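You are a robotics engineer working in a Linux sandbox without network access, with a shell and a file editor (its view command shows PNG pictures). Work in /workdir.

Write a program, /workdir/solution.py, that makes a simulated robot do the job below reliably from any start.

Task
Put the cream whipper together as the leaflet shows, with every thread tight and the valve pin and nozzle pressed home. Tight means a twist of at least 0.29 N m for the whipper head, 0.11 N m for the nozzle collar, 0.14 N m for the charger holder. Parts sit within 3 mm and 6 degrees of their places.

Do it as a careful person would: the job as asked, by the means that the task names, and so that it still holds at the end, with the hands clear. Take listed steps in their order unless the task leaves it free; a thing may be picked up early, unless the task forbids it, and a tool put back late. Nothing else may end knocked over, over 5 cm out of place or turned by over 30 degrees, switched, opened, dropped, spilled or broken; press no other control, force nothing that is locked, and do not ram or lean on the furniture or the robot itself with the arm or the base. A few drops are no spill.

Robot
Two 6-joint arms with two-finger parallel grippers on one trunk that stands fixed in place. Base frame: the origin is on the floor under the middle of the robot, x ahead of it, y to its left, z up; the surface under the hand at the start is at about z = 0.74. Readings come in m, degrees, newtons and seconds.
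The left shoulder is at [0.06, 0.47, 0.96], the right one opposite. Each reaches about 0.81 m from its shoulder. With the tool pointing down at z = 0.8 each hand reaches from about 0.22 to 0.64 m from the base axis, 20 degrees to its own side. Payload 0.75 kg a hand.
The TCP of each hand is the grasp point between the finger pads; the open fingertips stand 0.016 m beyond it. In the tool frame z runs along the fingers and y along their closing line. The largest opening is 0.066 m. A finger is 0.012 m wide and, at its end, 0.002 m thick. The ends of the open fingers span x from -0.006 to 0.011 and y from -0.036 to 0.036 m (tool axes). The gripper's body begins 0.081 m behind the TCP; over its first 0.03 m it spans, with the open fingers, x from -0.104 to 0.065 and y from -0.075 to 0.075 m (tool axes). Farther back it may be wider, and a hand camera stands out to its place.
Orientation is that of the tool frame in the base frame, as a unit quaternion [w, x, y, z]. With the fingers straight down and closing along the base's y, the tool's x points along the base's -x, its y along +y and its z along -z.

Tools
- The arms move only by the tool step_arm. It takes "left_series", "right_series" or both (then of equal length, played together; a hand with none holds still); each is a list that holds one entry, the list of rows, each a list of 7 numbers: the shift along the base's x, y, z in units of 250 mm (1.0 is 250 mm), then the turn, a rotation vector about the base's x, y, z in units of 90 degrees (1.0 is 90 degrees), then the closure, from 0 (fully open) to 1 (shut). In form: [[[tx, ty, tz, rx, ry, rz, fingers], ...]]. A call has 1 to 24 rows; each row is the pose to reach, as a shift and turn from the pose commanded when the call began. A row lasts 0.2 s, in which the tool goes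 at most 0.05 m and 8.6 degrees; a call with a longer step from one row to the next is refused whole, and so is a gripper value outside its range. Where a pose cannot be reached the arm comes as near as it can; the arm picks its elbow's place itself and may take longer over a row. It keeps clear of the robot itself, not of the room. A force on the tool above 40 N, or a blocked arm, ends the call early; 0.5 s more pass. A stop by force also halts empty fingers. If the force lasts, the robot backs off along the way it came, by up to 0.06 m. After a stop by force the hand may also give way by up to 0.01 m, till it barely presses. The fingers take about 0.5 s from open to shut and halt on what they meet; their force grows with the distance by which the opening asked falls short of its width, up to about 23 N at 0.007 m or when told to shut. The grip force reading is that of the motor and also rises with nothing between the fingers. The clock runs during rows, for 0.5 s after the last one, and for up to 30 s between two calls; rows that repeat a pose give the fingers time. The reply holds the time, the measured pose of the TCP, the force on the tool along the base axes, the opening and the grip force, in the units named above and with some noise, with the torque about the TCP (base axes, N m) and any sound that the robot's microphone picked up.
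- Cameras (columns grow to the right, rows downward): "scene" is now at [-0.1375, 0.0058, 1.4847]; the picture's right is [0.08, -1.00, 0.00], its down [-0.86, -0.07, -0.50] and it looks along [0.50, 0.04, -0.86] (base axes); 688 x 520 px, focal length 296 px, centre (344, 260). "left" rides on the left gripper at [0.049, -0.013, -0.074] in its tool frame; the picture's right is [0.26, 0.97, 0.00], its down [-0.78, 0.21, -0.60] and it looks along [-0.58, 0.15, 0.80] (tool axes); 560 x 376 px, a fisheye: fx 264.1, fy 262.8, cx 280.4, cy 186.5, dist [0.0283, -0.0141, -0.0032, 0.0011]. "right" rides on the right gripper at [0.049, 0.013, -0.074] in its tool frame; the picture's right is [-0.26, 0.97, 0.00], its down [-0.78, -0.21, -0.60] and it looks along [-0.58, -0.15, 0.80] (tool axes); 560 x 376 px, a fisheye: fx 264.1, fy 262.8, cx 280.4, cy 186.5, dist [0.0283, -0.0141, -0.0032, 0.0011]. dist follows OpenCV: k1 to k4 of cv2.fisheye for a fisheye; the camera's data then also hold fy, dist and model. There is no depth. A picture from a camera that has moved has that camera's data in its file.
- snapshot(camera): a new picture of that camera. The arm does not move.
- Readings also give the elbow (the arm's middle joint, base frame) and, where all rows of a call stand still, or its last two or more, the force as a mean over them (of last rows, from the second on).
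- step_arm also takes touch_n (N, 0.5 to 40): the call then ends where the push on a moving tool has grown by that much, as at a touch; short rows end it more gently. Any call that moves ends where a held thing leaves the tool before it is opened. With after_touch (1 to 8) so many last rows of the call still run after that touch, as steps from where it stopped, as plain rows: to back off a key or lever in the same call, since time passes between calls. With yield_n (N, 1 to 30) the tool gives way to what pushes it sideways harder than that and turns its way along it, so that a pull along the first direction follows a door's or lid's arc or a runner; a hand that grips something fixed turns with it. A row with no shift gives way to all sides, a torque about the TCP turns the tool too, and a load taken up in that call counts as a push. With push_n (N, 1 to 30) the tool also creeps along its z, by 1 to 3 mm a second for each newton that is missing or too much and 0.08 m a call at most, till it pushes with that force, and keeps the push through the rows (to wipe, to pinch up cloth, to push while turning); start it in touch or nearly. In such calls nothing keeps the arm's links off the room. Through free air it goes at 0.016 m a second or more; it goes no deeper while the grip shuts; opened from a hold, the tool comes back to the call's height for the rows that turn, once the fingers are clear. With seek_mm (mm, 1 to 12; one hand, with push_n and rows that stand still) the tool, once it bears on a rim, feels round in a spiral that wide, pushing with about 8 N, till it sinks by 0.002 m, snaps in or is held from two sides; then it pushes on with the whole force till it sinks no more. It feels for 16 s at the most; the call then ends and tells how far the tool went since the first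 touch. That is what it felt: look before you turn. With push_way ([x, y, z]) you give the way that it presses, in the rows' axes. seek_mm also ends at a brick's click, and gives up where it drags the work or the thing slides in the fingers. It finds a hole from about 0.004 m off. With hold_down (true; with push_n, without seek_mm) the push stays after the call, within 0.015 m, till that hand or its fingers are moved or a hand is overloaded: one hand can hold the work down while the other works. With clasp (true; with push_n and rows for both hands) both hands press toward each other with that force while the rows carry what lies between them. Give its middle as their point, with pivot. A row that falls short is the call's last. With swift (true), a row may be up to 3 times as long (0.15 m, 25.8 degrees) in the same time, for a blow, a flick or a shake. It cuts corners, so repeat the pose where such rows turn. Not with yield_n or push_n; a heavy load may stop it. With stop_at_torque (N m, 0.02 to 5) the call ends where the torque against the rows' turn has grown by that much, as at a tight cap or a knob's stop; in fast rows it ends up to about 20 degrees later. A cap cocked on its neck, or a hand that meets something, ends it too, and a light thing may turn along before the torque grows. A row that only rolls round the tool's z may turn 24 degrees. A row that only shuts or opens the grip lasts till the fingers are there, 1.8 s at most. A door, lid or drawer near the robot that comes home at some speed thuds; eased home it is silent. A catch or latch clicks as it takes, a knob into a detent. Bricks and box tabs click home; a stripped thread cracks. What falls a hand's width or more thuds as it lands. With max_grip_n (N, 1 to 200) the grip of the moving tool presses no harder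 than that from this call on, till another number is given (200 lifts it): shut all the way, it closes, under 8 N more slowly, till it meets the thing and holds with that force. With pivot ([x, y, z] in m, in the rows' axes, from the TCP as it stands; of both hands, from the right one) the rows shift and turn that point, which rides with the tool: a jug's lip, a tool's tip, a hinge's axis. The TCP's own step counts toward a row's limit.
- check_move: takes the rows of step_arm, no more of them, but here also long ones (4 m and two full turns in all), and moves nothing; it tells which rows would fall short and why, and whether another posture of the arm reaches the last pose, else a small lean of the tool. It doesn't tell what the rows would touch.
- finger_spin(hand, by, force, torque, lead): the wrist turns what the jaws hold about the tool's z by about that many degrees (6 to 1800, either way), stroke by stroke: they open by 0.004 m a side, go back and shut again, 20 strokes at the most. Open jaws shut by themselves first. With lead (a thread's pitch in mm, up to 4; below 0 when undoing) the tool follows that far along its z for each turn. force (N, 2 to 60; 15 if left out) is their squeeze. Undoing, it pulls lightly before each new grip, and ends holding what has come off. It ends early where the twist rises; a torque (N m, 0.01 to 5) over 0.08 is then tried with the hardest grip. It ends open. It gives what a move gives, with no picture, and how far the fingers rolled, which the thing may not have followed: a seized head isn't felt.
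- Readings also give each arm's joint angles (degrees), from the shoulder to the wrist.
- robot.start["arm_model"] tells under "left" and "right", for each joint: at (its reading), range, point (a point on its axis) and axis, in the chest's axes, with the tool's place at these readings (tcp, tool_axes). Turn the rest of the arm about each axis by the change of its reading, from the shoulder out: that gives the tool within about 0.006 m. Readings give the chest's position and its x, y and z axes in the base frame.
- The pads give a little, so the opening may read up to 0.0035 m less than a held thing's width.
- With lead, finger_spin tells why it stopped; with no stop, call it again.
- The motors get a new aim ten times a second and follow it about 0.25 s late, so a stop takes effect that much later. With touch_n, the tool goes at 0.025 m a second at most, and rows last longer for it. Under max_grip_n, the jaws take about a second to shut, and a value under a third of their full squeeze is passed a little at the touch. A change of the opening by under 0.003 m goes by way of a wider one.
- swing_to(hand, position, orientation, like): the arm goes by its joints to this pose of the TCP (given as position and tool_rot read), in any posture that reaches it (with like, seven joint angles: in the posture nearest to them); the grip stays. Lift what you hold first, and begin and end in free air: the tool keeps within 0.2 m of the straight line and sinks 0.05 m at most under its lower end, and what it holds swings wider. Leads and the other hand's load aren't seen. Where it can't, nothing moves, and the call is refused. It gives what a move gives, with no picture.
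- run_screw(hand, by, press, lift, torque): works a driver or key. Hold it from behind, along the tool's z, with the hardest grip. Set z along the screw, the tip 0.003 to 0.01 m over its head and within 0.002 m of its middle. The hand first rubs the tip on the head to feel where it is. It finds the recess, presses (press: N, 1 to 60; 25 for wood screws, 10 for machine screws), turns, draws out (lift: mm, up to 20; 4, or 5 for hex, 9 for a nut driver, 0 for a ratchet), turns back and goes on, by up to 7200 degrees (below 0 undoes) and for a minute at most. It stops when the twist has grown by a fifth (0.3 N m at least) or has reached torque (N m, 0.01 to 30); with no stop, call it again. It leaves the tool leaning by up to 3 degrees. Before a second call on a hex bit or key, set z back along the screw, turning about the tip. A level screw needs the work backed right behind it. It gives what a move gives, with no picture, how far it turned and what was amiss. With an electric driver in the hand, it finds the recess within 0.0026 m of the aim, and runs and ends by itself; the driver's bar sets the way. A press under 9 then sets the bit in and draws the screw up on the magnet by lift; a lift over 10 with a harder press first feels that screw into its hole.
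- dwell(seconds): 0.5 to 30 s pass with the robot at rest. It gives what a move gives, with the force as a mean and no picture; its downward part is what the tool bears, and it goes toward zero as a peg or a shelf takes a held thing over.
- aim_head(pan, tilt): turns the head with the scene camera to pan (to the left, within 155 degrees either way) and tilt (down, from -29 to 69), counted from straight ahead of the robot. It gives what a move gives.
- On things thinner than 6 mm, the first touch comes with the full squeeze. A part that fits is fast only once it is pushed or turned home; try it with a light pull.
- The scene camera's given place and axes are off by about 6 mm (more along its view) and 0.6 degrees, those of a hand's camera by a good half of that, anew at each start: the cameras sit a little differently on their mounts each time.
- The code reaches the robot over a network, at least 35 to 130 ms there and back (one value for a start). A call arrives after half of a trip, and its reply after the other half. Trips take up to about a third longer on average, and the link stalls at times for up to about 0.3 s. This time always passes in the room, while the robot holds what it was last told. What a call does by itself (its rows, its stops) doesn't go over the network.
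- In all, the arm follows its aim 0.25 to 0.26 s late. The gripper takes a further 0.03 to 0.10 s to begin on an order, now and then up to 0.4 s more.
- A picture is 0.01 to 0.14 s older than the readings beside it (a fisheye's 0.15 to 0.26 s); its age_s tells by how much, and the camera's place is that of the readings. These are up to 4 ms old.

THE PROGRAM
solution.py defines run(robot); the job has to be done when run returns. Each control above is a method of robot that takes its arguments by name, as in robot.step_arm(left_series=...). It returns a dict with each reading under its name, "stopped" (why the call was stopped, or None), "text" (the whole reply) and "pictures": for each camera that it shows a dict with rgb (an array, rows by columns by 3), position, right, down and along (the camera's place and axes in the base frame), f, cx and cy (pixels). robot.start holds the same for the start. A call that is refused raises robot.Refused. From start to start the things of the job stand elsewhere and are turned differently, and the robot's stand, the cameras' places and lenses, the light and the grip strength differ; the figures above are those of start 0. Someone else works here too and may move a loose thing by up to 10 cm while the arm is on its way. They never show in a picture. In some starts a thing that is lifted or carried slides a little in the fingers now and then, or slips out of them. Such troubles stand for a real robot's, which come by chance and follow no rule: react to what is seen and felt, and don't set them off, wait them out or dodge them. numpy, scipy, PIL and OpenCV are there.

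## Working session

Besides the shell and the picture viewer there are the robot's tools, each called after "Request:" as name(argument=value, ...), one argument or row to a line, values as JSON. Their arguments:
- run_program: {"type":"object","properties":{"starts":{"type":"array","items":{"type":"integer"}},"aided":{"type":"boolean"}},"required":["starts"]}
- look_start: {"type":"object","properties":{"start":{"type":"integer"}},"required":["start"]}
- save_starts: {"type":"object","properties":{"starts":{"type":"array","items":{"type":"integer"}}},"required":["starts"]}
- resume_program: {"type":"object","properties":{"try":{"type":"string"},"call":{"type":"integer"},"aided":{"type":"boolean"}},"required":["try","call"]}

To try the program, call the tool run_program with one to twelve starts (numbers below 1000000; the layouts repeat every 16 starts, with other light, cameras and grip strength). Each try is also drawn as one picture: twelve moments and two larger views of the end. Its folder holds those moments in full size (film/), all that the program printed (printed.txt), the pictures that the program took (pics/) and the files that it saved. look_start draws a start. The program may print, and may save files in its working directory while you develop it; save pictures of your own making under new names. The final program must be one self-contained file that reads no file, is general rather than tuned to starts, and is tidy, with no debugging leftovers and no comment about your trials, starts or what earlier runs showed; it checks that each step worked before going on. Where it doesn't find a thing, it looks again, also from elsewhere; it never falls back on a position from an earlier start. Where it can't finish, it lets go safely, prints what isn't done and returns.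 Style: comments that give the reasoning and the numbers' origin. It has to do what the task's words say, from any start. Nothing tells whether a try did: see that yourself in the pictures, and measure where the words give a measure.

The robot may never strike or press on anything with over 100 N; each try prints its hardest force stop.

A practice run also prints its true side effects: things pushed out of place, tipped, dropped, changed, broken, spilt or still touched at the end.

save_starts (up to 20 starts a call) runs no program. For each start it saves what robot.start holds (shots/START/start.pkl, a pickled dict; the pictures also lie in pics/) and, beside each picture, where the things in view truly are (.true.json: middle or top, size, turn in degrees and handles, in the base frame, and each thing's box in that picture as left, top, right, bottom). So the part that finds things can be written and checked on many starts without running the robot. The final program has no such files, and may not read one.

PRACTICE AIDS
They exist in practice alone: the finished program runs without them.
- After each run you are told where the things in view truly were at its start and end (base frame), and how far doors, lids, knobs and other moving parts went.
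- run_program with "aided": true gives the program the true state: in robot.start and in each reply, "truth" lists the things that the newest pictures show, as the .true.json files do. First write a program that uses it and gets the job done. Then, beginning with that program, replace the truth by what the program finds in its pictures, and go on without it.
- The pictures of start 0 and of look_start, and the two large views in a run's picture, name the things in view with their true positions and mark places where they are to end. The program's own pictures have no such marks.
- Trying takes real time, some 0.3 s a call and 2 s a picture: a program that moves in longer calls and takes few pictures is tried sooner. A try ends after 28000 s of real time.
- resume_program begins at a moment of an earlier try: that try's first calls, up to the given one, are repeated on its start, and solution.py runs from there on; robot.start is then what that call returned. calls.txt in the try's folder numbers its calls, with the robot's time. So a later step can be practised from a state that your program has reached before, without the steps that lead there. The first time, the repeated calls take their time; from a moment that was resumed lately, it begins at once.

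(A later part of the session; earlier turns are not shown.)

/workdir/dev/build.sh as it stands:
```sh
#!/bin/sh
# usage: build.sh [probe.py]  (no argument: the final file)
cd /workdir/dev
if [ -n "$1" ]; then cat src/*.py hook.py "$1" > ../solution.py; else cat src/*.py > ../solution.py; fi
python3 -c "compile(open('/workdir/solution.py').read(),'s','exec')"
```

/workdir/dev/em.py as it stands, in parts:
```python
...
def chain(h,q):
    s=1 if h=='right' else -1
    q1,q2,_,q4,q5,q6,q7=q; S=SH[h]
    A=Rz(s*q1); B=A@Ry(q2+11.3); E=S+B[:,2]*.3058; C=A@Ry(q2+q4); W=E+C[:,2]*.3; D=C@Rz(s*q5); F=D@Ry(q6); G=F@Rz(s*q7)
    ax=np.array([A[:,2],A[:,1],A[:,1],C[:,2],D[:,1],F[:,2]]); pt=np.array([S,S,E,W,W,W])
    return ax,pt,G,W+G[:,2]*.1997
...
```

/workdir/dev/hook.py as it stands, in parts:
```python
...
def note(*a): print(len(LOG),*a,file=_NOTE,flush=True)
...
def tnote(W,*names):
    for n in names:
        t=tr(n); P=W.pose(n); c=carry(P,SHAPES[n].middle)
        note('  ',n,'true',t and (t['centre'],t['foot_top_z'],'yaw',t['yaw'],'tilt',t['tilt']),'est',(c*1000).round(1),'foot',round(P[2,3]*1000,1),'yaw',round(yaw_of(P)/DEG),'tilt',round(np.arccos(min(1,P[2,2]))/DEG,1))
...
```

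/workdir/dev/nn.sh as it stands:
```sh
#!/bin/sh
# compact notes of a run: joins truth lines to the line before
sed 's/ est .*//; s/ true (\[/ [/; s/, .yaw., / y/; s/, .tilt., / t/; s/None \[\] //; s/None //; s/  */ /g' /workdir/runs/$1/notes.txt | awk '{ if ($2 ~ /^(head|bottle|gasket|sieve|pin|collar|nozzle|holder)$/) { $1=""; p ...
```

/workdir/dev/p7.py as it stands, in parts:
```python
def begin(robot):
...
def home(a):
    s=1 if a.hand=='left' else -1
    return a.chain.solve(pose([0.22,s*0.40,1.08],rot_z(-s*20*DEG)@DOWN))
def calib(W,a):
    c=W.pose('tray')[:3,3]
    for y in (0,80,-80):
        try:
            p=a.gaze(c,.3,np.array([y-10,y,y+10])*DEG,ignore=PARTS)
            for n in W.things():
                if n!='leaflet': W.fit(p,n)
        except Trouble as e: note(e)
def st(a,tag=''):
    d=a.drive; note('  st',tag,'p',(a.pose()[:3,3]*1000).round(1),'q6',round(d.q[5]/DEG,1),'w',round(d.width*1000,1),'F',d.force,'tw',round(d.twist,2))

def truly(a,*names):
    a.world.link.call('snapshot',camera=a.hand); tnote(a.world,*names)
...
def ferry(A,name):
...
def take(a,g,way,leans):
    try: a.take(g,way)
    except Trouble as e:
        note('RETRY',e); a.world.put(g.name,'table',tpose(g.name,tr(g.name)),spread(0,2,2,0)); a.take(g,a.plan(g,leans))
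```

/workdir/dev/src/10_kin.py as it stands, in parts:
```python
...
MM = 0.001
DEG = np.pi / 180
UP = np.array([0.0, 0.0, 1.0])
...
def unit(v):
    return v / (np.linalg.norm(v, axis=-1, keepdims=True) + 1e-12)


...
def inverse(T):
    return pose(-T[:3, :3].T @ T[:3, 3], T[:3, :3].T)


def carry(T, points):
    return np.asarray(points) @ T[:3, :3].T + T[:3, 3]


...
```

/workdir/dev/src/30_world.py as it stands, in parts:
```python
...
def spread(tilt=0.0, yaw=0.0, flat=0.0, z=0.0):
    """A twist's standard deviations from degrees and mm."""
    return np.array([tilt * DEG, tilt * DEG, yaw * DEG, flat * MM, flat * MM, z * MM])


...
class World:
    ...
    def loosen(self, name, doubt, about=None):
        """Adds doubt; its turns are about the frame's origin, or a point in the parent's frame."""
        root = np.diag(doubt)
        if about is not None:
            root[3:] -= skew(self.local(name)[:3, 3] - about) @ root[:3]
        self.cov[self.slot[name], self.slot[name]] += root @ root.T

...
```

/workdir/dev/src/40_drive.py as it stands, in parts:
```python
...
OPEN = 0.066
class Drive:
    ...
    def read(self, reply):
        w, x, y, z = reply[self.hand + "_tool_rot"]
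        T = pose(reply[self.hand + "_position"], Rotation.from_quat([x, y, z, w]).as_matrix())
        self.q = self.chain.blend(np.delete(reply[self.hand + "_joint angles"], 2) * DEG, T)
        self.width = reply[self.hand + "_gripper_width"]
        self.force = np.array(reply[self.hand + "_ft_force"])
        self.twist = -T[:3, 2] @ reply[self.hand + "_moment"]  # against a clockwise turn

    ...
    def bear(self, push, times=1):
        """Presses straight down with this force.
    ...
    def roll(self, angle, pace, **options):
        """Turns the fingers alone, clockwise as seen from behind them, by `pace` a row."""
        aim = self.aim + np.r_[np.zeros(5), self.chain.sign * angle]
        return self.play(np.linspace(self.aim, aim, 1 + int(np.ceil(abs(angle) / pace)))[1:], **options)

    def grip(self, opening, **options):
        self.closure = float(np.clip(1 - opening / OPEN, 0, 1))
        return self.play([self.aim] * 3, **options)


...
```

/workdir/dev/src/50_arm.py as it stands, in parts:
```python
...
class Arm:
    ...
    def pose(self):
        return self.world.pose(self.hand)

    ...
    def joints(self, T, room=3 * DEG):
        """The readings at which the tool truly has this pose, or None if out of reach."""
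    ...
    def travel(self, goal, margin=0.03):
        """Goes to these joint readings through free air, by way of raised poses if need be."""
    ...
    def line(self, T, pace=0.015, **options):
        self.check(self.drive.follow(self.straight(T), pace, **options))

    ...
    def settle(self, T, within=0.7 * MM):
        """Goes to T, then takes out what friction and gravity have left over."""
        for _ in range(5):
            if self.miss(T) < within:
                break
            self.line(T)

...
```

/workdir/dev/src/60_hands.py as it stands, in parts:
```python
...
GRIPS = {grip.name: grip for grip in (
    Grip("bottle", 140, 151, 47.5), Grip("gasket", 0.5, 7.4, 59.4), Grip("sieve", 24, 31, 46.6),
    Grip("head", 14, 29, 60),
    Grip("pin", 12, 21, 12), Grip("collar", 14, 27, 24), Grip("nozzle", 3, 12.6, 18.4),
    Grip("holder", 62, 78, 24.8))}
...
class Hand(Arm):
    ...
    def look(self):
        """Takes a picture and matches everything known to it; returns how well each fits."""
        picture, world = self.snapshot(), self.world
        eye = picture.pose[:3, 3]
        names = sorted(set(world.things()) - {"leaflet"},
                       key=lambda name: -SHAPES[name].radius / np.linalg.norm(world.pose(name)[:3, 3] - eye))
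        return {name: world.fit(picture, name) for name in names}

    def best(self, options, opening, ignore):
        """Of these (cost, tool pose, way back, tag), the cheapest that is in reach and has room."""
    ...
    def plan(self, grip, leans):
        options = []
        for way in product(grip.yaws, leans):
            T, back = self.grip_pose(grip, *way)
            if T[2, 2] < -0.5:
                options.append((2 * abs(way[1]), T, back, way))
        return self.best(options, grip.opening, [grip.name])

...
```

```bash
cd /workdir/dev
cat > e9.py <<'E'
exec(open('/workdir/dev/p7.py').read())
def side(W,h,p,z,x=0):
    zt=np.array([np.cos(p)*np.cos(h),np.cos(p)*np.sin(h),-np.sin(p)]); y=unit(np.cross(zt,UP)); R=np.c_[np.cross(y,zt),y,zt]
    return pose(W.pose('bottle')[:3,3]+UP*z-zt*x,R)
def main(robot):
    L,W,A=begin(robot); R=A['right']; Lh=A['left']
    calib(W,Lh); Lh.travel(home(Lh)); calib(W,R)
    g=GRIPS['bottle']; R.take(g,R.plan(g,[0])); R.drive.bear(12,2)
    b=W.pose('bottle')[:3,3]-Lh.chain.shoulder; h0=np.arctan2(b[1],b[0]); opts=[]
    for dh,p,z in product((0,15,-15,30,-30),(5,10,15,20),(80,90,100,110)):
        T=side(W,h0+dh*DEG,p*DEG,z*MM,.006); q=Lh.joints(T)
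        if q is not None and abs(q[4])>12*DEG: opts.append((abs(dh)/100,T,-T[:3,2]*.06,(h0+dh*DEG,p*DEG,z*MM)))
    note(len(opts)); way=Lh.best(opts,OPEN,['bottle']); note(np.array(way)/DEG,Lh.joints(side(W,*way))/DEG)
    Lh.travel(Lh.joints(side(W,*way,.07)),.015); W.loosen('bottle',spread(0,0,1,0)); Lh.look(); st(Lh); tnote(W,'bottle')
    for x in (40,26,20,15,10,5):
        Lh.settle(side(W,*way,x*MM),.7*MM) if x>19 else Lh.line(side(W,*way,x*MM),.003,free=False)
        Lh.look(); st(Lh,x); note(carry(inverse(Lh.pose()),W.pose('bottle')[:3,3]+UP*way[2])/MM); tnote(W,'bottle')
    Lh.drive.grip(0); st(Lh,'shut'); Lh.look(); tnote(W,'bottle')
    for k in range(6):
        R.drive.roll(3*DEG,1.5*DEG); st(R); truly(Lh,'bottle')
    Lh.drive.grip(OPEN); st(Lh); Lh.line(side(W,*way,.06),.005); truly(Lh,'bottle')
E
./build.sh e9.py
```

```text
(no output)
```

Request:
run_program(
  starts=[3,7],
  aided=true,
)

```text
start 3: the program ran to its end; ended at 66 s after 30 calls; force stops 0; side effects: whipper bottle is still touched; picture: runs/019_start3/film.png
truly, at the start (base frame, m): whipper bottle middle [0.311, -0.193, 0.816], turned 59.0 degrees; neck gasket middle [0.43, -0.039, 0.748], turned 94.0 degrees; neck sieve middle [0.36, 0.099, 0.76], turned -112.0 degrees; whipper head middle [0.434, -0.238, 0.762], turned -94.0 degrees; valve pin middle [0.587, 0.055, 0.751], turned -45.0 degrees; nozzle collar middle [0.52, 0.21, 0.76], turned -7.0 degrees; piping nozzle middle [0.436, 0.091, 0.759], turned 125.0 degrees; charger holder middle [0.308, 0.177, 0.783], turned 145.0 degrees; cream whipper parts tray middle [0.41, 0.03, 0.749], turned -90.0 degrees; cream whipper leaflet middle [0.665, -0.228, 0.873], turned -89.0 degrees
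truly, at the end (base frame, m): whipper bottle middle [0.311, -0.193, 0.816], turned 59.0 degrees; neck gasket middle [0.43, -0.039, 0.748], turned 94.0 degrees; neck sieve middle [0.36, 0.099, 0.76], turned -112.0 degrees; whipper head middle [0.434, -0.238, 0.762], turned -94.0 degrees; valve pin middle [0.587, 0.055, 0.751], turned -45.0 degrees; nozzle collar middle [0.52, 0.21, 0.76], turned -7.0 degrees; piping nozzle middle [0.436, 0.091, 0.759], turned 125.0 degrees; charger holder middle [0.308, 0.177, 0.783], turned 145.0 degrees; cream whipper parts tray middle [0.41, 0.03, 0.749], turned -90.0 degrees; cream whipper leaflet middle [0.665, -0.228, 0.873], turned -89.0 degrees
Trouble('the left arm was stopped: out of reach')

start 7: the program ran to its end; ended at 106 s after 68 calls; force stops 0; side effects: whipper bottle is still touched; picture: runs/019_start7/film.png
truly, at the start (base frame, m): whipper bottle middle [0.316, -0.14, 0.816], turned -7.0 degrees; neck gasket middle [0.29, 0.281, 0.744], turned 24.0 degrees; neck sieve middle [0.308, 0.116, 0.76], turned 172.0 degrees; whipper head middle [0.436, -0.113, 0.762], turned -43.0 degrees; valve pin middle [0.297, -0.063, 0.751], turned 145.0 degrees; nozzle collar middle [0.502, 0.145, 0.76], turned -128.0 degrees; piping nozzle middle [0.364, -0.07, 0.755], turned -19.0 degrees; charger holder middle [0.379, 0.273, 0.783], turned -11.0 degrees; cream whipper parts tray middle [0.36, 0.08, 0.749], turned -90.0 degrees; cream whipper leaflet middle [0.614, -0.146, 0.873], turned -85.0 degrees
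truly, at the end (base frame, m): whipper bottle middle [0.316, -0.142, 0.816], turned -10.0 degrees; neck gasket middle [0.29, 0.281, 0.744], turned 24.0 degrees; neck sieve middle [0.308, 0.116, 0.76], turned 172.0 degrees; whipper head middle [0.436, -0.113, 0.762], turned -43.0 degrees; valve pin middle [0.297, -0.063, 0.751], turned 145.0 degrees; nozzle collar middle [0.502, 0.145, 0.76], turned -128.0 degrees; piping nozzle middle [0.364, -0.07, 0.755], turned -19.0 degrees; charger holder middle [0.379, 0.273, 0.783], turned -11.0 degrees; cream whipper parts tray middle [0.36, 0.08, 0.749], turned -90.0 degrees; cream whipper leaflet middle [0.614, -0.146, 0.873], turned -85.0 degrees
```

```bash
cd /workdir; for s in 3 7; do echo; echo "#### $s"; dev/nn.sh 019_start$s 200 | sed 's/look \(left\|right\) {.*\(.bottle.: [0-9.]*\)[^}]*}/\2/; s/ 0\./ ./g; s/\[0\./[./' | tail -32; done
```

```text
#### 3

21 'bottle': .82
24 'bottle': .88
28 62
28 [-54.27 15. 5.16] [ 75.41 58.64 68.84 42.66 -29.2 146.45]
30 Traceback (most recent call last):
 File "solution.py", line 1205, in run
 try: main(robot)
 ~~~~^^^^^^^
 File "solution.py", line 1247, in main
 Lh.travel(Lh.joints(side(W,*way,.07)),.015); W.loosen('bottle',spread(0,0,1,0)); Lh.look(); st(Lh); tnote(W,'bottle')
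 ~~~~~~~~~^^^^^^^^^^^^^^^^^^^^^^^^^^^^^^^^^^
 File "solution.py", line 929, in travel
 self.check(self.drive.follow(np.vstack(legs)))
 ~~~~~~~~~~^^^^^^^^^^^^^^^^^^^^^^^^^^^^^^^^^^^^
 File "solution.py", line 936, in check
 raise Trouble(f"the {self.hand} arm was stopped: {stop}")
<run_path>.Trouble: the left arm was stopped: out of reach

#### 7
24 'bottle': .92
28 64
28 [-82.21 20. 5.16] [ 62.17 49.83 84.69 -44.16 -30.67 -144.45]
31 'bottle': .81
31 st p [302.7 -73.2 855.2] q6 -149.7 w 66.0 F [-2.8 4.8 3.5] tw .06 | bottle [.317, -0.14, .816], .892 y-7.0 t0)
37 'bottle': .81
37 st 40 p [ 312.5 -103. 841.9] q6 -149.8 w 66.0 F [ 3.3 -4.9 -3.8] tw -0.07
37 [ .68 .55 39.24] | bottle [.317, -0.14, .816], .892 y-7.0 t0)
39 'bottle': .83
39 st 26 p [ 313.8 -115.9 838.5] q6 -148.2 w 66.0 F [-3.3 5.4 2.7] tw .02
39 [-0.32 -0.11 25.93] | bottle [.317, -0.14, .816], .892 y-7.0 t0)
45 'bottle': .84
45 st 20 p [ 314.7 -120.8 836.3] q6 -147.7 w 66.0 F [-2.7 5.3 2.8] tw .02
45 [ .01 .15 20.49] | bottle [.317, -0.14, .816], .892 y-7.0 t0)
47 'bottle': .85
47 st 15 p [ 315.1 -126.3 833.8] q6 -146.6 w 66.0 F [-2.5 5.6 3.4] tw .05
47 [ .51 -0.3 14.55] | bottle [.317, -0.14, .816], .892 y-7.0 t0)
49 'bottle': .87
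49 st 10 p [ 316.4 -130.6 832.7] q6 -145.9 w 66.0 F [-3. 6.4 2.6] tw .05
49 [-0.06 .41 10.04] | bottle [.317, -0.14, .816], .892 y-7.0 t0)
51 'bottle': .88
51 st 5 p [ 316.3 -135.8 830.9] q6 -145.3 w 66.0 F [-3.1 6.5 3.2] tw .04
51 [-0.24 -0.34 4.66] | bottle [.317, -0.14, .816], .892 y-7.0 t0)
52 st shut p [ 316.6 -135.9 830.9] q6 -145.3 w 64.5 F [-3.6 10.3 3.8] tw .06
53 'bottle': .88 | bottle [.317, -0.14, .816], .892 y-7.0 t0)
54 st p [ 317.3 -140.6 895. ] q6 135.1 w 47.0 F [-1.2 -2.9 7.3] tw .08 | bottle [.317, -0.14, .816], .892 y-7.0 t0)
56 st p [ 317.5 -140.6 894.6] q6 137.2 w 46.9 F [-1.3 -4.4 7. ] tw .19 | bottle [.317, -0.14, .816], .892 y-7.0 t0)
58 st p [ 317.4 -140.5 894.4] q6 138.6 w 46.9 F [-1.3 -1.7 7.3] tw .42 | bottle [.317, -0.14, .816], .892 y-7.0 t0)
60 st p [ 317. -140.1 894.3] q6 141.1 w 46.9 F [ .9 -0.4 8. ] tw .61 | bottle [.317, -0.14, .816], .892 y-7.0 t0)
62 st p [ 316.8 -139.7 894.2] q6 143.6 w 47.0 F [ 1.3 -0.1 6. ] tw .65 | bottle [.317, -0.14, .816], .892 y-7.0 t0)
64 st p [ 316.2 -138.6 894.3] q6 147.4 w 47.3 F [-1. -0.3 5.2] tw .5 | bottle [.316, -.141, .816], .893 y-7.0 t0)
66 st p [ 316.5 -137.1 831.1] q6 -145.7 w 66.0 F [-0.7 2.4 2.1] tw -0.07 | bottle [.316, -.142, .816], .892 y-10.0 t0)
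```

```bash
cd /workdir && ls dev src && wc -l src/* dev/*.py
```

```text
dev:
a5.py
a6.py
an1.py
an2.py
an3.py
an4.py
ba.py
ba1.py
ba2.py
base0.py
build.sh
cam.py
coll.pkl
coll.py
coll2.pkl
e0.py
e1.py
e7.py
e8.py
e9.py
em.py
f0.py
f1.py
f2.py
fing.pkl
fit0.py
hook.py
kin.py
mont.py
nn.sh
o1.txt
ov.py
p1.py
p2.py
p3.py
p4.py
p5.py
p6.py
p7.py
rp.py
sb.json
sb.py
src
t1.py
v1.py
v2.py
v3.pyls: cannot access 'src': No such file or directory
```

```bash
cd /workdir && cat src/10_kin.py src/20_shapes.py src/25_picture.py
```

```text
cat: src/10_kin.py: No such file or directory
cat: src/20_shapes.py: No such file or directory
cat: src/25_picture.py: No such file or directory
```

```bash
cd /workdir/dev && wc -l src/* && cat src/00* src/10_kin.py src/20_shapes.py src/25_picture.py
```

```text
  160 src/10_kin.py
  178 src/20_shapes.py
  110 src/25_picture.py
  221 src/30_world.py
  130 src/40_drive.py
  200 src/50_arm.py
  171 src/60_hands.py
 1170 total
from itertools import product

import cv2
import numpy as np
from scipy.spatial import ConvexHull
from scipy.spatial.transform import Rotation

MM = 0.001
DEG = np.pi / 180
UP = np.array([0.0, 0.0, 1.0])
DOWN = np.diag([-1.0, 1.0, -1.0])  # fingers straight down, closing along the base's y
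HANDS = ("left", "right")


class Trouble(Exception):
    """A step did not work out; whoever catches this looks again and retries, or gives up."""


# ---------------------------------------------------------------------------------------------
# Geometry. A pose is a 4 x 4 matrix; a twist is (rotation vector, shift) about a pose's origin.
# ---------------------------------------------------------------------------------------------

def rot_y(a):
    return np.array([[np.cos(a), 0, np.sin(a)], [0, 1, 0], [-np.sin(a), 0, np.cos(a)]])


def rot_z(a):
    return np.array([[np.cos(a), -np.sin(a), 0], [np.sin(a), np.cos(a), 0], [0, 0, 1]])


def rot_exp(v):
    return cv2.Rodrigues(np.asarray(v, float))[0]


def rot_log(R):
    return Rotation.from_matrix(R).as_rotvec()


def skew(v):
    return np.array([[0, -v[2], v[1]], [v[2], 0, -v[0]], [-v[1], v[0], 0]])


def unit(v):
    return v / (np.linalg.norm(v, axis=-1, keepdims=True) + 1e-12)


def wrap(a):
    return (a + np.pi) % (2 * np.pi) - np.pi


def pose(p=(0, 0, 0), R=np.eye(3)):
    T = np.eye(4)
    T[:3, :3], T[:3, 3] = R, p
    return T


def inverse(T):
    return pose(-T[:3, :3].T @ T[:3, 3], T[:3, :3].T)


def carry(T, points):
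    return np.asarray(points) @ T[:3, :3].T + T[:3, 3]


def shifted(T, d):
    return pose(T[:3, 3] + d, T[:3, :3])


def twisted(T, twist):
    return pose(T[:3, 3] + twist[3:], rot_exp(twist[:3]) @ T[:3, :3])


def twist_between(A, B):
    return np.r_[rot_log(B[:3, :3] @ A[:3, :3].T), B[:3, 3] - A[:3, 3]]


def turn_onto(a, b):
    """The smallest rotation that takes direction a to direction b."""
    axis = np.cross(a, b)
    return rot_exp(unit(axis) * np.arctan2(np.linalg.norm(axis), a @ b))


def yaw_of(T):
    return np.arctan2(T[1, 0], T[0, 0])


class Chain:
    """One arm's kinematics: base yaw, shoulder, elbow and a roll-pitch-roll wrist."""

    def __init__(self, model, chest):
        real = [0, 1, 3, 4, 5, 6]  # the model's third joint is a dummy
        at = np.array(model["at"])[real] * DEG
        point = np.array(model["point"]) + chest
        self.limits = np.array(model["range"])[real] * DEG
        self.sign = np.sign(model["axis"][0][2])  # the two arms count mirrored
        self.shoulder = point[1]
        upper = point[3] - point[1]
        self.upper = np.linalg.norm(upper)
        self.fore = np.linalg.norm(point[5] - point[3])
        self.hand = np.linalg.norm(np.array(model["tcp"]) + chest - point[5])
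        # The elbow sits off the upper arm's line by a fixed angle.
        self.bend = np.arctan2(upper[:2] @ unit(point[5, :2] - point[1, :2]), upper[2]) - at[1]

    def frames(self, q):
        """The joints' axes, a point on each of them, and the tool's pose."""
        base = rot_z(self.sign * q[0])
        elbow = self.shoulder + (base @ rot_y(q[1] + self.bend))[:, 2] * self.upper
        fore = base @ rot_y(q[1] + q[2])
        wrist = elbow + fore[:, 2] * self.fore
        rolled = fore @ rot_z(self.sign * q[3])
        tool = rolled @ rot_y(q[4]) @ rot_z(self.sign * q[5])
        axes = np.array([self.sign * UP, base[:, 1], base[:, 1], self.sign * fore[:, 2],
                         rolled[:, 1], self.sign * tool[:, 2]])
        points = np.array([self.shoulder, self.shoulder, elbow, wrist, wrist, wrist])
        return axes, points, pose(wrist + tool[:, 2] * self.hand, tool)

    def forward(self, q):
        return self.frames(q)[2]

    def jacobian(self, q):
        axes, points, T = self.frames(q)
        return np.vstack([axes.T, np.cross(axes, T[:3, 3] - points).T])

    def weight(self, q):
        """Gravity's torque on each joint, for upper arm, forearm and hand of 0.8, 0.7, 0.7 kg."""
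        axes, points, T = self.frames(q)
        middles = [points[1:3].mean(0), points[2:4].mean(0), points[3] + 0.08 * T[:3, 2]]
        arms = np.cross(np.array(middles) - points[:, None], -9.81 * UP)
        carried = np.array([[0.8, 0.7, 0.7]] * 2 + [[0, 0.7, 0.7]] + [[0, 0, 0.7]] * 3)
        return np.einsum("jkc,jk,jc->j", arms, carried, axes)

    def solve(self, T):
        """Joint angles for a tool pose (elbow up, forearm rolled least), or None if too far."""
        w = T[:3, 3] - self.hand * T[:3, 2] - self.shoulder
        c = (w @ w - self.upper ** 2 - self.fore ** 2) / (2 * self.upper * self.fore)
        if abs(c) > 1:
            return None
        elbow, heading = np.arccos(c), np.arctan2(w[1], w[0])
        lean = np.arctan2(np.hypot(w[0], w[1]), w[2]) - np.arctan2(
            self.fore * np.sin(elbow), self.upper + self.fore * np.cos(elbow))
        M = (rot_z(heading) @ rot_y(lean + elbow)).T @ T[:3, :3]
        side = 1.0 if M[0, 2] >= 0 else -1.0
        return np.array([self.sign * heading, lean - self.bend, elbow + self.bend,
                         self.sign * np.arctan2(side * M[1, 2], side * M[0, 2]),
                         side * np.arccos(np.clip(M[2, 2], -1, 1)),
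                         self.sign * np.arctan2(side * M[2, 1], -side * M[2, 0])])

    def room(self, q):
        """The least angle to a joint's end; a nearly stretched elbow counts as an end."""
        stretch = (q[2] - self.bend - 12 * DEG) / 2
        return min((q - self.limits[:, 0]).min(), (self.limits[:, 1] - q).min(), stretch)

    def blend(self, q, T):
        """Joint readings come in 0.1 degree and the pose in 0.1 mm: this uses the best of both."""
        weight = 1 / np.r_[[0.08 * DEG] * 3, [0.1 * MM] * 3]
        J = self.jacobian(q) * weight[:, None]
        miss = twist_between(self.forward(q), T) * weight
        return q + np.linalg.solve(J.T @ J + np.eye(6) / (0.1 * DEG) ** 2, J.T @ miss)




# ---------------------------------------------------------------------------------------------
# Shapes, measured in close pictures of the parts. Sizes are in mm; each part stands on z = 0
# the way up that it has in the leaflet.
# ---------------------------------------------------------------------------------------------

def block(x, y, z, rounding=0, R=np.eye(3)):
    """A box to keep clear of, by its spans in mm; `rounding` widens it all round its z."""
    spans = np.array([x, y, z]) * MM
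    return pose(R @ spans.mean(1), R), np.ptp(spans, axis=1) / 2, rounding * MM


class Shape:
    """Turned solids about upright axes, plus straight edges.

    A solid is (x, y, profile). The profile runs from the foot up the outside and down the
    inside, as (radius, height, shows): `shows` has "c" if the circle there makes a good edge in
    a picture, and "s" if the side from there to the next point makes a good silhouette.
    A line is (from, to, facing): it only shows from the side that `facing` points to.
    """

    def __init__(self, colour, solids=(), lines=(), blocks=()):
        self.colour, self.blocks, self.bulges = colour, list(blocks), list(blocks)
        self.circles, self.sides, walls = [], [], [np.zeros((0, 6))]
        for x, y, profile in solids:
            for (r0, z0, shows), (r1, z1, _) in zip(profile, profile[1:] + profile[:1]):
                wall = np.array([x, y, r0, z0, r1, z1 + 1e-3 * (z0 == z1)]) * MM
                if r0 or r1:
                    walls.append(wall[None])
                if "c" in shows:
                    self.circles.append(wall[:4])
                if "s" in shows:
                    self.sides.append(wall)
                if z1 > z0 and r0:
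                    self.blocks.append(block((x, x), (y, y), (z0, z1), max(r0, r1)))
        self.walls = np.vstack(walls)
        self.lines = [(np.array(a) * MM, np.array(b) * MM, np.array(n)) for a, b, n in lines]
        ring = np.arange(16) * np.pi / 8
        self.hull = np.array([(x + r * np.cos(a), y + r * np.sin(a), z)
                              for x, y, r, z in self.walls[:, :4] for a in ring]
                             + [end for line in self.lines for end in line[:2]])
        self.height = self.hull[:, 2].max()
        self.radius = max((r for _, _, r, _ in self.circles), default=0)
        self.middle = UP * self.height / 2

    def outline(self, eye, step):
        """Points on the edges seen from `eye`, about `step` apart, and the edges' directions."""
        points, tangents = [], []

        def straight(a, b):
            n = int(np.clip(np.linalg.norm(b - a) / step, 2, 20))
            points.append(a + np.outer((np.arange(n) + 1) / (n + 1), b - a))
            tangents.append(np.tile(unit(b - a), (n, 1)))

        for x, y, r, z in self.circles:
            a = np.linspace(0, 2 * np.pi, int(np.clip(2 * np.pi * r / step, 8, 40)), endpoint=False)
            points.append(np.c_[x + r * np.cos(a), y + r * np.sin(a), z + 0 * a])
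            tangents.append(np.c_[-np.sin(a), np.cos(a), 0 * a])
        for x, y, r0, z0, r1, z1 in self.sides:
            # A cone's silhouettes lie where the line of sight grazes it.
            graze = (r0 + (r1 - r0) * (eye[2] - z0) / (z1 - z0)) / np.hypot(eye[0] - x, eye[1] - y)
            for turn in (-1, 1) if abs(graze) < 0.95 else ():
                a = np.arctan2(eye[1] - y, eye[0] - x) + turn * np.arccos(graze)
                straight(*(np.array([x + r * np.cos(a), y + r * np.sin(a), z])
                           for r, z in ((r0, z0), (r1, z1))))
        for a, b, facing in self.lines:
            if (eye - a) @ facing >= 0:
                straight(a, b)
        return np.vstack(points), np.vstack(tangents)

    def hides(self, points, eye):
        """Which points lie behind one of the solids' walls, as seen from `eye`."""
        x, y, r0, z0, r1, z1 = self.walls.T
        far = np.linalg.norm(eye - points, axis=1, keepdims=True)
        dx, dy, dz = ((eye - points) / far).T[..., None]
        px, py, pz = points[:, :1] - x, points[:, 1:2] - y, points[:, 2:]
        slope = (r1 - r0) / (z1 - z0)
        r = r0 + slope * (pz - z0)
        a = dx * dx + dy * dy - (slope * dz) ** 2 + 1e-12
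        b = px * dx + py * dy - r * slope * dz
        square = b * b - a * (px * px + py * py - r * r)
        hidden = np.zeros(len(points), bool)
        for root in (-1, 1):
            t = (root * np.sqrt(np.maximum(square, 0)) - b) / a
            along = (pz + t * dz - z0) / (z1 - z0)
            hidden |= ((square > 0) & (t > MM) & (t < far) & (along >= 0) & (along <= 1)).any(1)
        return hidden


def tray_lines():
    """A side's foot bounds the blue where its wall faces the camera, else its top does."""
    lines = []
    for turn, (foot, top, half) in enumerate([(133.9, 135, 83), (94.6, 95, 123)] * 2):
        R = rot_z(turn * np.pi / 2)
        for out, z, way in ((foot, 0, 1), (top, 12.2, -1)):
            lines.append((R @ [out, -half, z], R @ [out, half, z], way * R[:, 0]))
    return lines


def loop_lines(*corners):
    return [(a, b, (0, 0, 0)) for a, b in zip(corners, corners[1:] + corners[:1])]


def finger_shape(width):
    """Both fingers' outlines in the tool's frame: the far edge, the tip and the back."""
    lines = []
    for side in (-1, 1):
        for a, b, facing in (((-2.9, 0.1, 14), (-24.1, 6.0, -45), -side),
                             ((7, 0, 16.5), (-2, 0, 16.5), -side),
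                             ((8.45, 3.45, 13), (14.1, 15.4, -15), 0)):
            a, b = ((x, side * (width / MM / 2 + y), z) for x, y, z in (a, b))
            lines.append((a, b, (0, facing, 0)))
    return Shape(None, lines=lines)


# What one finger covers in its camera's picture, as two convex lumps: blade and knuckle.
# The second number counts outward from the pad.
FINGER_LUMPS = [np.array(lump) * MM for lump in (
    [(-2.5, 0, 16.5), (8, 0, 16.5), (8, 2.5, 16.5), (-2.5, 2.5, 16.5), (-32, 8, -67),
     (16, 4, -25), (16, 20, -25), (-32, 30, -67), (16, 8, -67), (16, 30, -67)],
    [(x, y, z) for x, z in ((14, -24), (22, -28), (26, -36), (26, -46), (14, -67), (0, -40))
     for y in (4 - (z + 24) / 10, 22 - (z + 24) / 2.5)])]

def lever_lines():
    """The head's lever, a wedge. A top edge shows well only with the head's top behind it."""
    def corner(side, y, z):
        return 7 * side, y, z
    lines = [(corner(-1, y, z), corner(1, y, z), facing) for y, z, facing in (
        (14, 36.4, (0, 1, 0)), (14, 31.3, (0, -1, 0)), (35.6, 39.8, (0, -1, 1)))]
    for side in (-1, 1):
        lines += [(corner(side, 14, 36.4), corner(side, 35.6, 39.8), (-side, 0, 0)),
                  (corner(side, 14, 31.3), corner(side, 25.8, 31.3), (side, 0, 0)),
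                  (corner(side, 25.8, 31.3), corner(side, 36.5, 38.8), (side, 0, 0))]
    return lines


TRAY_FLOOR = 4 * MM
OUTLET, INLET = -14, 16  # along the head's x; its lever points along its y

SHAPES = {
    "tray": Shape("blue", lines=tray_lines(), blocks=[
        *(block((-133, 133), (y, y), (0, 12), 2) for y in (-93, 93)),
        *(block((x, x), (-93, 93), (0, 12), 2) for x in (-133, 133)),
        # A socket and a peg, 5 mm off the middle one way or the other as the tray is turned.
        *(block((-5, 5), (y, y), (0, 18), 9) for y in (-50, 50))]),
    "leaflet": Shape(None, lines=loop_lines((-209.7, -95.8, 5), (209.7, -95.8, 5),
                                            (209.7, 54, 265), (-209.7, 54, 265)), blocks=[
        block((-210, 210), (-96, 97), (0, 10)),
        block((-210, 210), (-86, -30), (-44, 258), 0, rot_exp([-30 * DEG, 0, 0]))]),
    "bottle": Shape(None, [(0, 0, [
        (0, 0, ""), (32.2, 0, "c"), (33, 1, "s"), (33, 124.5, "c"), (30.9, 129.5, "c"),
        (23.5, 129.5, "s"), (23.5, 151.3, "c"), (21.9, 151.3, "c"), (21.9, 100, ""), (0, 100, "")])]),
    "gasket": Shape("red", [(0, 0, [
        (25.3, 0, "c"), (29.7, 0, "c"), (29.7, 7.4, "c"), (25.3, 7.4, "c")])]),
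    "sieve": Shape(None, [(0, 0, [
        (0, 0, ""), (19.2, 0, "c"), (20, 1, "s"), (20, 23.3, ""), (23.2, 23.3, "cs"),
        (23.3, 31.3, "c"), (17.6, 31.3, "c"), (17.6, 3, ""), (0, 3, "")])]),
    "head": Shape(None, [
        (0, 0, [(0, 0, ""), (30, 0, "cs"), (30, 29.4, "c"), (27.4, 31.3, "c"), (0, 31.3, "")]),
        (OUTLET, 0, [(0, 31.3, ""), (8.1, 31.3, "cs"), (8, 41.2, ""), (7.7, 41.7, "c"),
                     (5.5, 41.7, "c"), (5.5, 31.3, "")]),
        (INLET, 0, [(0, 31.3, ""), (5.9, 31.3, "cs"), (5.9, 43.5, ""), (4.8, 44.4, "c"),
                    (0, 44.4, "")])],
        lever_lines(), [block((-7, 7), (14, 36.5), (31, 40))]),
    "pin": Shape("brass", [(0, 0, [
        (0, 0, ""), (3.6, 0, "c"), (4.6, 1, "s"), (4.6, 9.8, ""), (6, 9.8, "cs"), (6, 21.1, "c"),
        (5.4, 22, "c"), (0, 22, "")])]),
    "collar": Shape("black", [(0, 0, [
        (0, 0, ""), (12, 0, "cs"), (12, 27.6, "c"), (6, 27.6, "s"), (6, 37.6, ""), (4.7, 38.5, "c"),
        (0, 38.5, "")])]),
    "nozzle": Shape("red", [(0, 0, [
        (0, 0, ""), (9.2, 0, "cs"), (9.2, 12.6, "s"), (6.9, 29.5, "c"), (4.7, 29.5, "c"),
        (4.7, 5, ""), (0, 5, "")])]),
    "holder": Shape(None, [(0, 0, [
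        (0, 0, ""), (12.5, 0, "cs"), (12.4, 78, ""), (6.9, 85.8, "c"), (0, 85.8, "")])]),
}
PARTS = ("bottle", "gasket", "sieve", "head", "pin", "collar", "nozzle", "holder")


# ---------------------------------------------------------------------------------------------
# Pictures.
# ---------------------------------------------------------------------------------------------

class Picture:
    """One picture with its lens, its colours sorted into classes and its edges."""

    BINS = 12  # edge directions are told apart in steps of 15 degrees

    def __init__(self, camera, data):
        self.camera = camera
        self.focal = np.array([data["f"], data.get("fy", data["f"])])
        self.centre = np.array([data["cx"], data["cy"]])
        self.fisheye = data["dist"] if data.get("model") == "fisheye" else None
        left, _, right = np.linalg.svd(np.array([data[k] for k in ("right", "down", "along")]).T)
        self.pose = pose(data["position"], left @ right)
        rgb = np.asarray(data["rgb"], np.float32)
        self.size = np.array(rgb.shape[1::-1])
        # The lens blurs in linear light, so only there does an edge keep its place.
        self.light = cv2.GaussianBlur((rgb / 255) ** 2.2, (0, 0), 0.5)
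        soft = cv2.GaussianBlur(rgb, (0, 0), 0.8)
        self.colours = self.sort_colours(soft)
        # Edges must stand out of the grain, which the median slope of the picture measures.
        dx, dy = cv2.Sobel(soft, cv2.CV_32F, 1, 0), cv2.Sobel(soft, cv2.CV_32F, 0, 1)
        self.grain = np.median(np.hypot(dx, dy).max(2)[soft.mean(2) > 40])
        self.edges = self.edge_distances(soft, 6 + 1.5 * self.grain)
        self.clear = np.ones(rgb.shape[:2], np.uint8)  # 0 where the robot is in the way
        if self.fisheye is not None:
            v, u = np.indices(rgb.shape[:2])
            self.clear[np.hypot(u - self.centre[0], v - self.centre[1]) > 1.06 * self.focal[0]] = 0

    @staticmethod
    def sort_colours(soft):
        """Red, brass, blue and black pixels. Most of the room is grey, which sets the white."""
        level = np.log(soft + 8)
        grey = level.mean(2)
        red, blue = (level[..., k] - level[..., 1] for k in (0, 2))
        lit = (grey > np.log(60)) & (grey < np.log(230))
        red, blue = red - np.median(red[lit]), blue - np.median(blue[lit])
        around = cv2.morphologyEx(grey, cv2.MORPH_CLOSE, np.ones((61, 61)))
        return {"red": (red > 0.3) & (red > -2 * blue),
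                "brass": (blue < -0.2) & (red > 0) & (red < -2 * blue),
                "blue": (blue > 0.2) & (red < -0.15),
                "black": (grey < around - 0.45) & (grey < np.log(85)) & (blue < 0.3) & (red < 0.2)}

    def edge_distances(self, soft, least):
        """For each direction, every pixel's distance from the nearest edge that runs so."""
        dx, dy = cv2.Sobel(soft, cv2.CV_32F, 1, 0), cv2.Sobel(soft, cv2.CV_32F, 0, 1)
        edge = cv2.Canny(dx.astype(np.int16), dy.astype(np.int16), least, 1.8 * least,
                         L2gradient=True) > 0
        twice = np.arctan2(np.atleast_3d(2 * dx * dy).sum(2), np.atleast_3d(dx * dx - dy * dy).sum(2))
        return np.array([cv2.distanceTransform(np.uint8(
            ~edge | (abs(wrap(twice - 2 * np.pi * k / self.BINS)) > 40 * DEG)), cv2.DIST_L2, 5)
            for k in range(self.BINS)])

    def pixels(self, points):
        X = (points - self.pose[:3, 3]) @ self.pose[:3, :3]
        if self.fisheye is None:
            return X[..., :2] / np.maximum(X[..., 2:], MM) * self.focal + self.centre
        r = np.hypot(X[..., :1], X[..., 1:2]) + 1e-12
        angle = np.minimum(np.arctan2(r, X[..., 2:]), 1.7)
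        bent = angle * np.polyval([*self.fisheye[::-1], 1], angle * angle)
        return X[..., :2] * (bent / r) * self.focal + self.centre

    def normals(self, points, tangents):
        t = unit(self.pixels(points + 0.1 * MM * tangents) - self.pixels(points))
        return np.stack([t[..., 1], -t[..., 0]], -1)

    def at(self, layer, uv, *first):
        """A layer's values at these pixels; off the picture, those of its border."""
        u, v = np.moveaxis(np.clip(uv + 0.5, 0, self.size - 1).astype(int), -1, 0)
        return layer[(*first, v, u)]

    def shows(self, uv, clear):
        return ((uv > 3) & (uv < self.size - 4)).all(-1) & (self.at(clear, uv) > 0)

    def gaps(self, edges, uv, normals):
        turn = np.arctan2(normals[..., 1], normals[..., 0]) / np.pi
        return self.at(edges, uv, np.round(turn * self.BINS).astype(int) % self.BINS)

    def cover(self, clear, points, margin):
        """Blanks what the convex lump round these points covers, and `margin` pixels more."""
        # The outline is convex on a flat film; a fisheye then bends its sides.
        eye = self.pose[:3, 3]
        toward = turn_onto(UP, unit(points.mean(0) - eye))
        X = (points - eye) @ toward
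        X = X / np.maximum(X[:, 2:], MM)
        rim = X[ConvexHull(X[:, :2]).vertices]
        rim = np.linspace(unit(rim), unit(np.roll(rim, -1, 0)), 8, axis=1).reshape(-1, 3)
        if toward[:, 2] @ self.pose[:3, 2] > 0:
            rim = np.clip(self.pixels(eye + rim @ toward.T), -3000, 3000).round().astype(np.int32)
            cv2.fillPoly(clear, [rim], 0)
            cv2.polylines(clear, [rim], True, 0, 2 * margin)

    def snap(self, uv, normals, reach):
        """How far along each normal the likeliest edge lies, and whether there is one."""
        steps = np.arange(-reach - 1, reach + 1.1, 0.5)
        line = np.float32(uv[:, None] + steps[:, None] * normals[:, None])
        light = cv2.remap(self.light, line, None, cv2.INTER_CUBIC, borderMode=cv2.BORDER_REPLICATE)
        slope = np.linalg.norm(light[:, 2:] - light[:, :-2], axis=2)
        level = 255 * np.maximum(light, 0) ** (1 / 2.2)
        contrast = abs(level[:, 3:-1] - level[:, 1:-3]).max(2)
        before, here, after, steps = slope[:, :-2], slope[:, 1:-1], slope[:, 2:], steps[2:-2]
        peak = (here > before) & (here >= after) & (contrast > 0.8 + self.grain / 5)
        worth = peak * np.sqrt(contrast) * np.exp(-(steps / reach) ** 2)
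        best = np.arange(len(uv)), worth.argmax(1)
        bend = np.minimum(before - 2 * here + after, -1e-9)[best]
        return steps[best[1]] + 0.25 * (before - after)[best] / bend, worth[best] > 0cat: 'src/00*': No such file or directory
```

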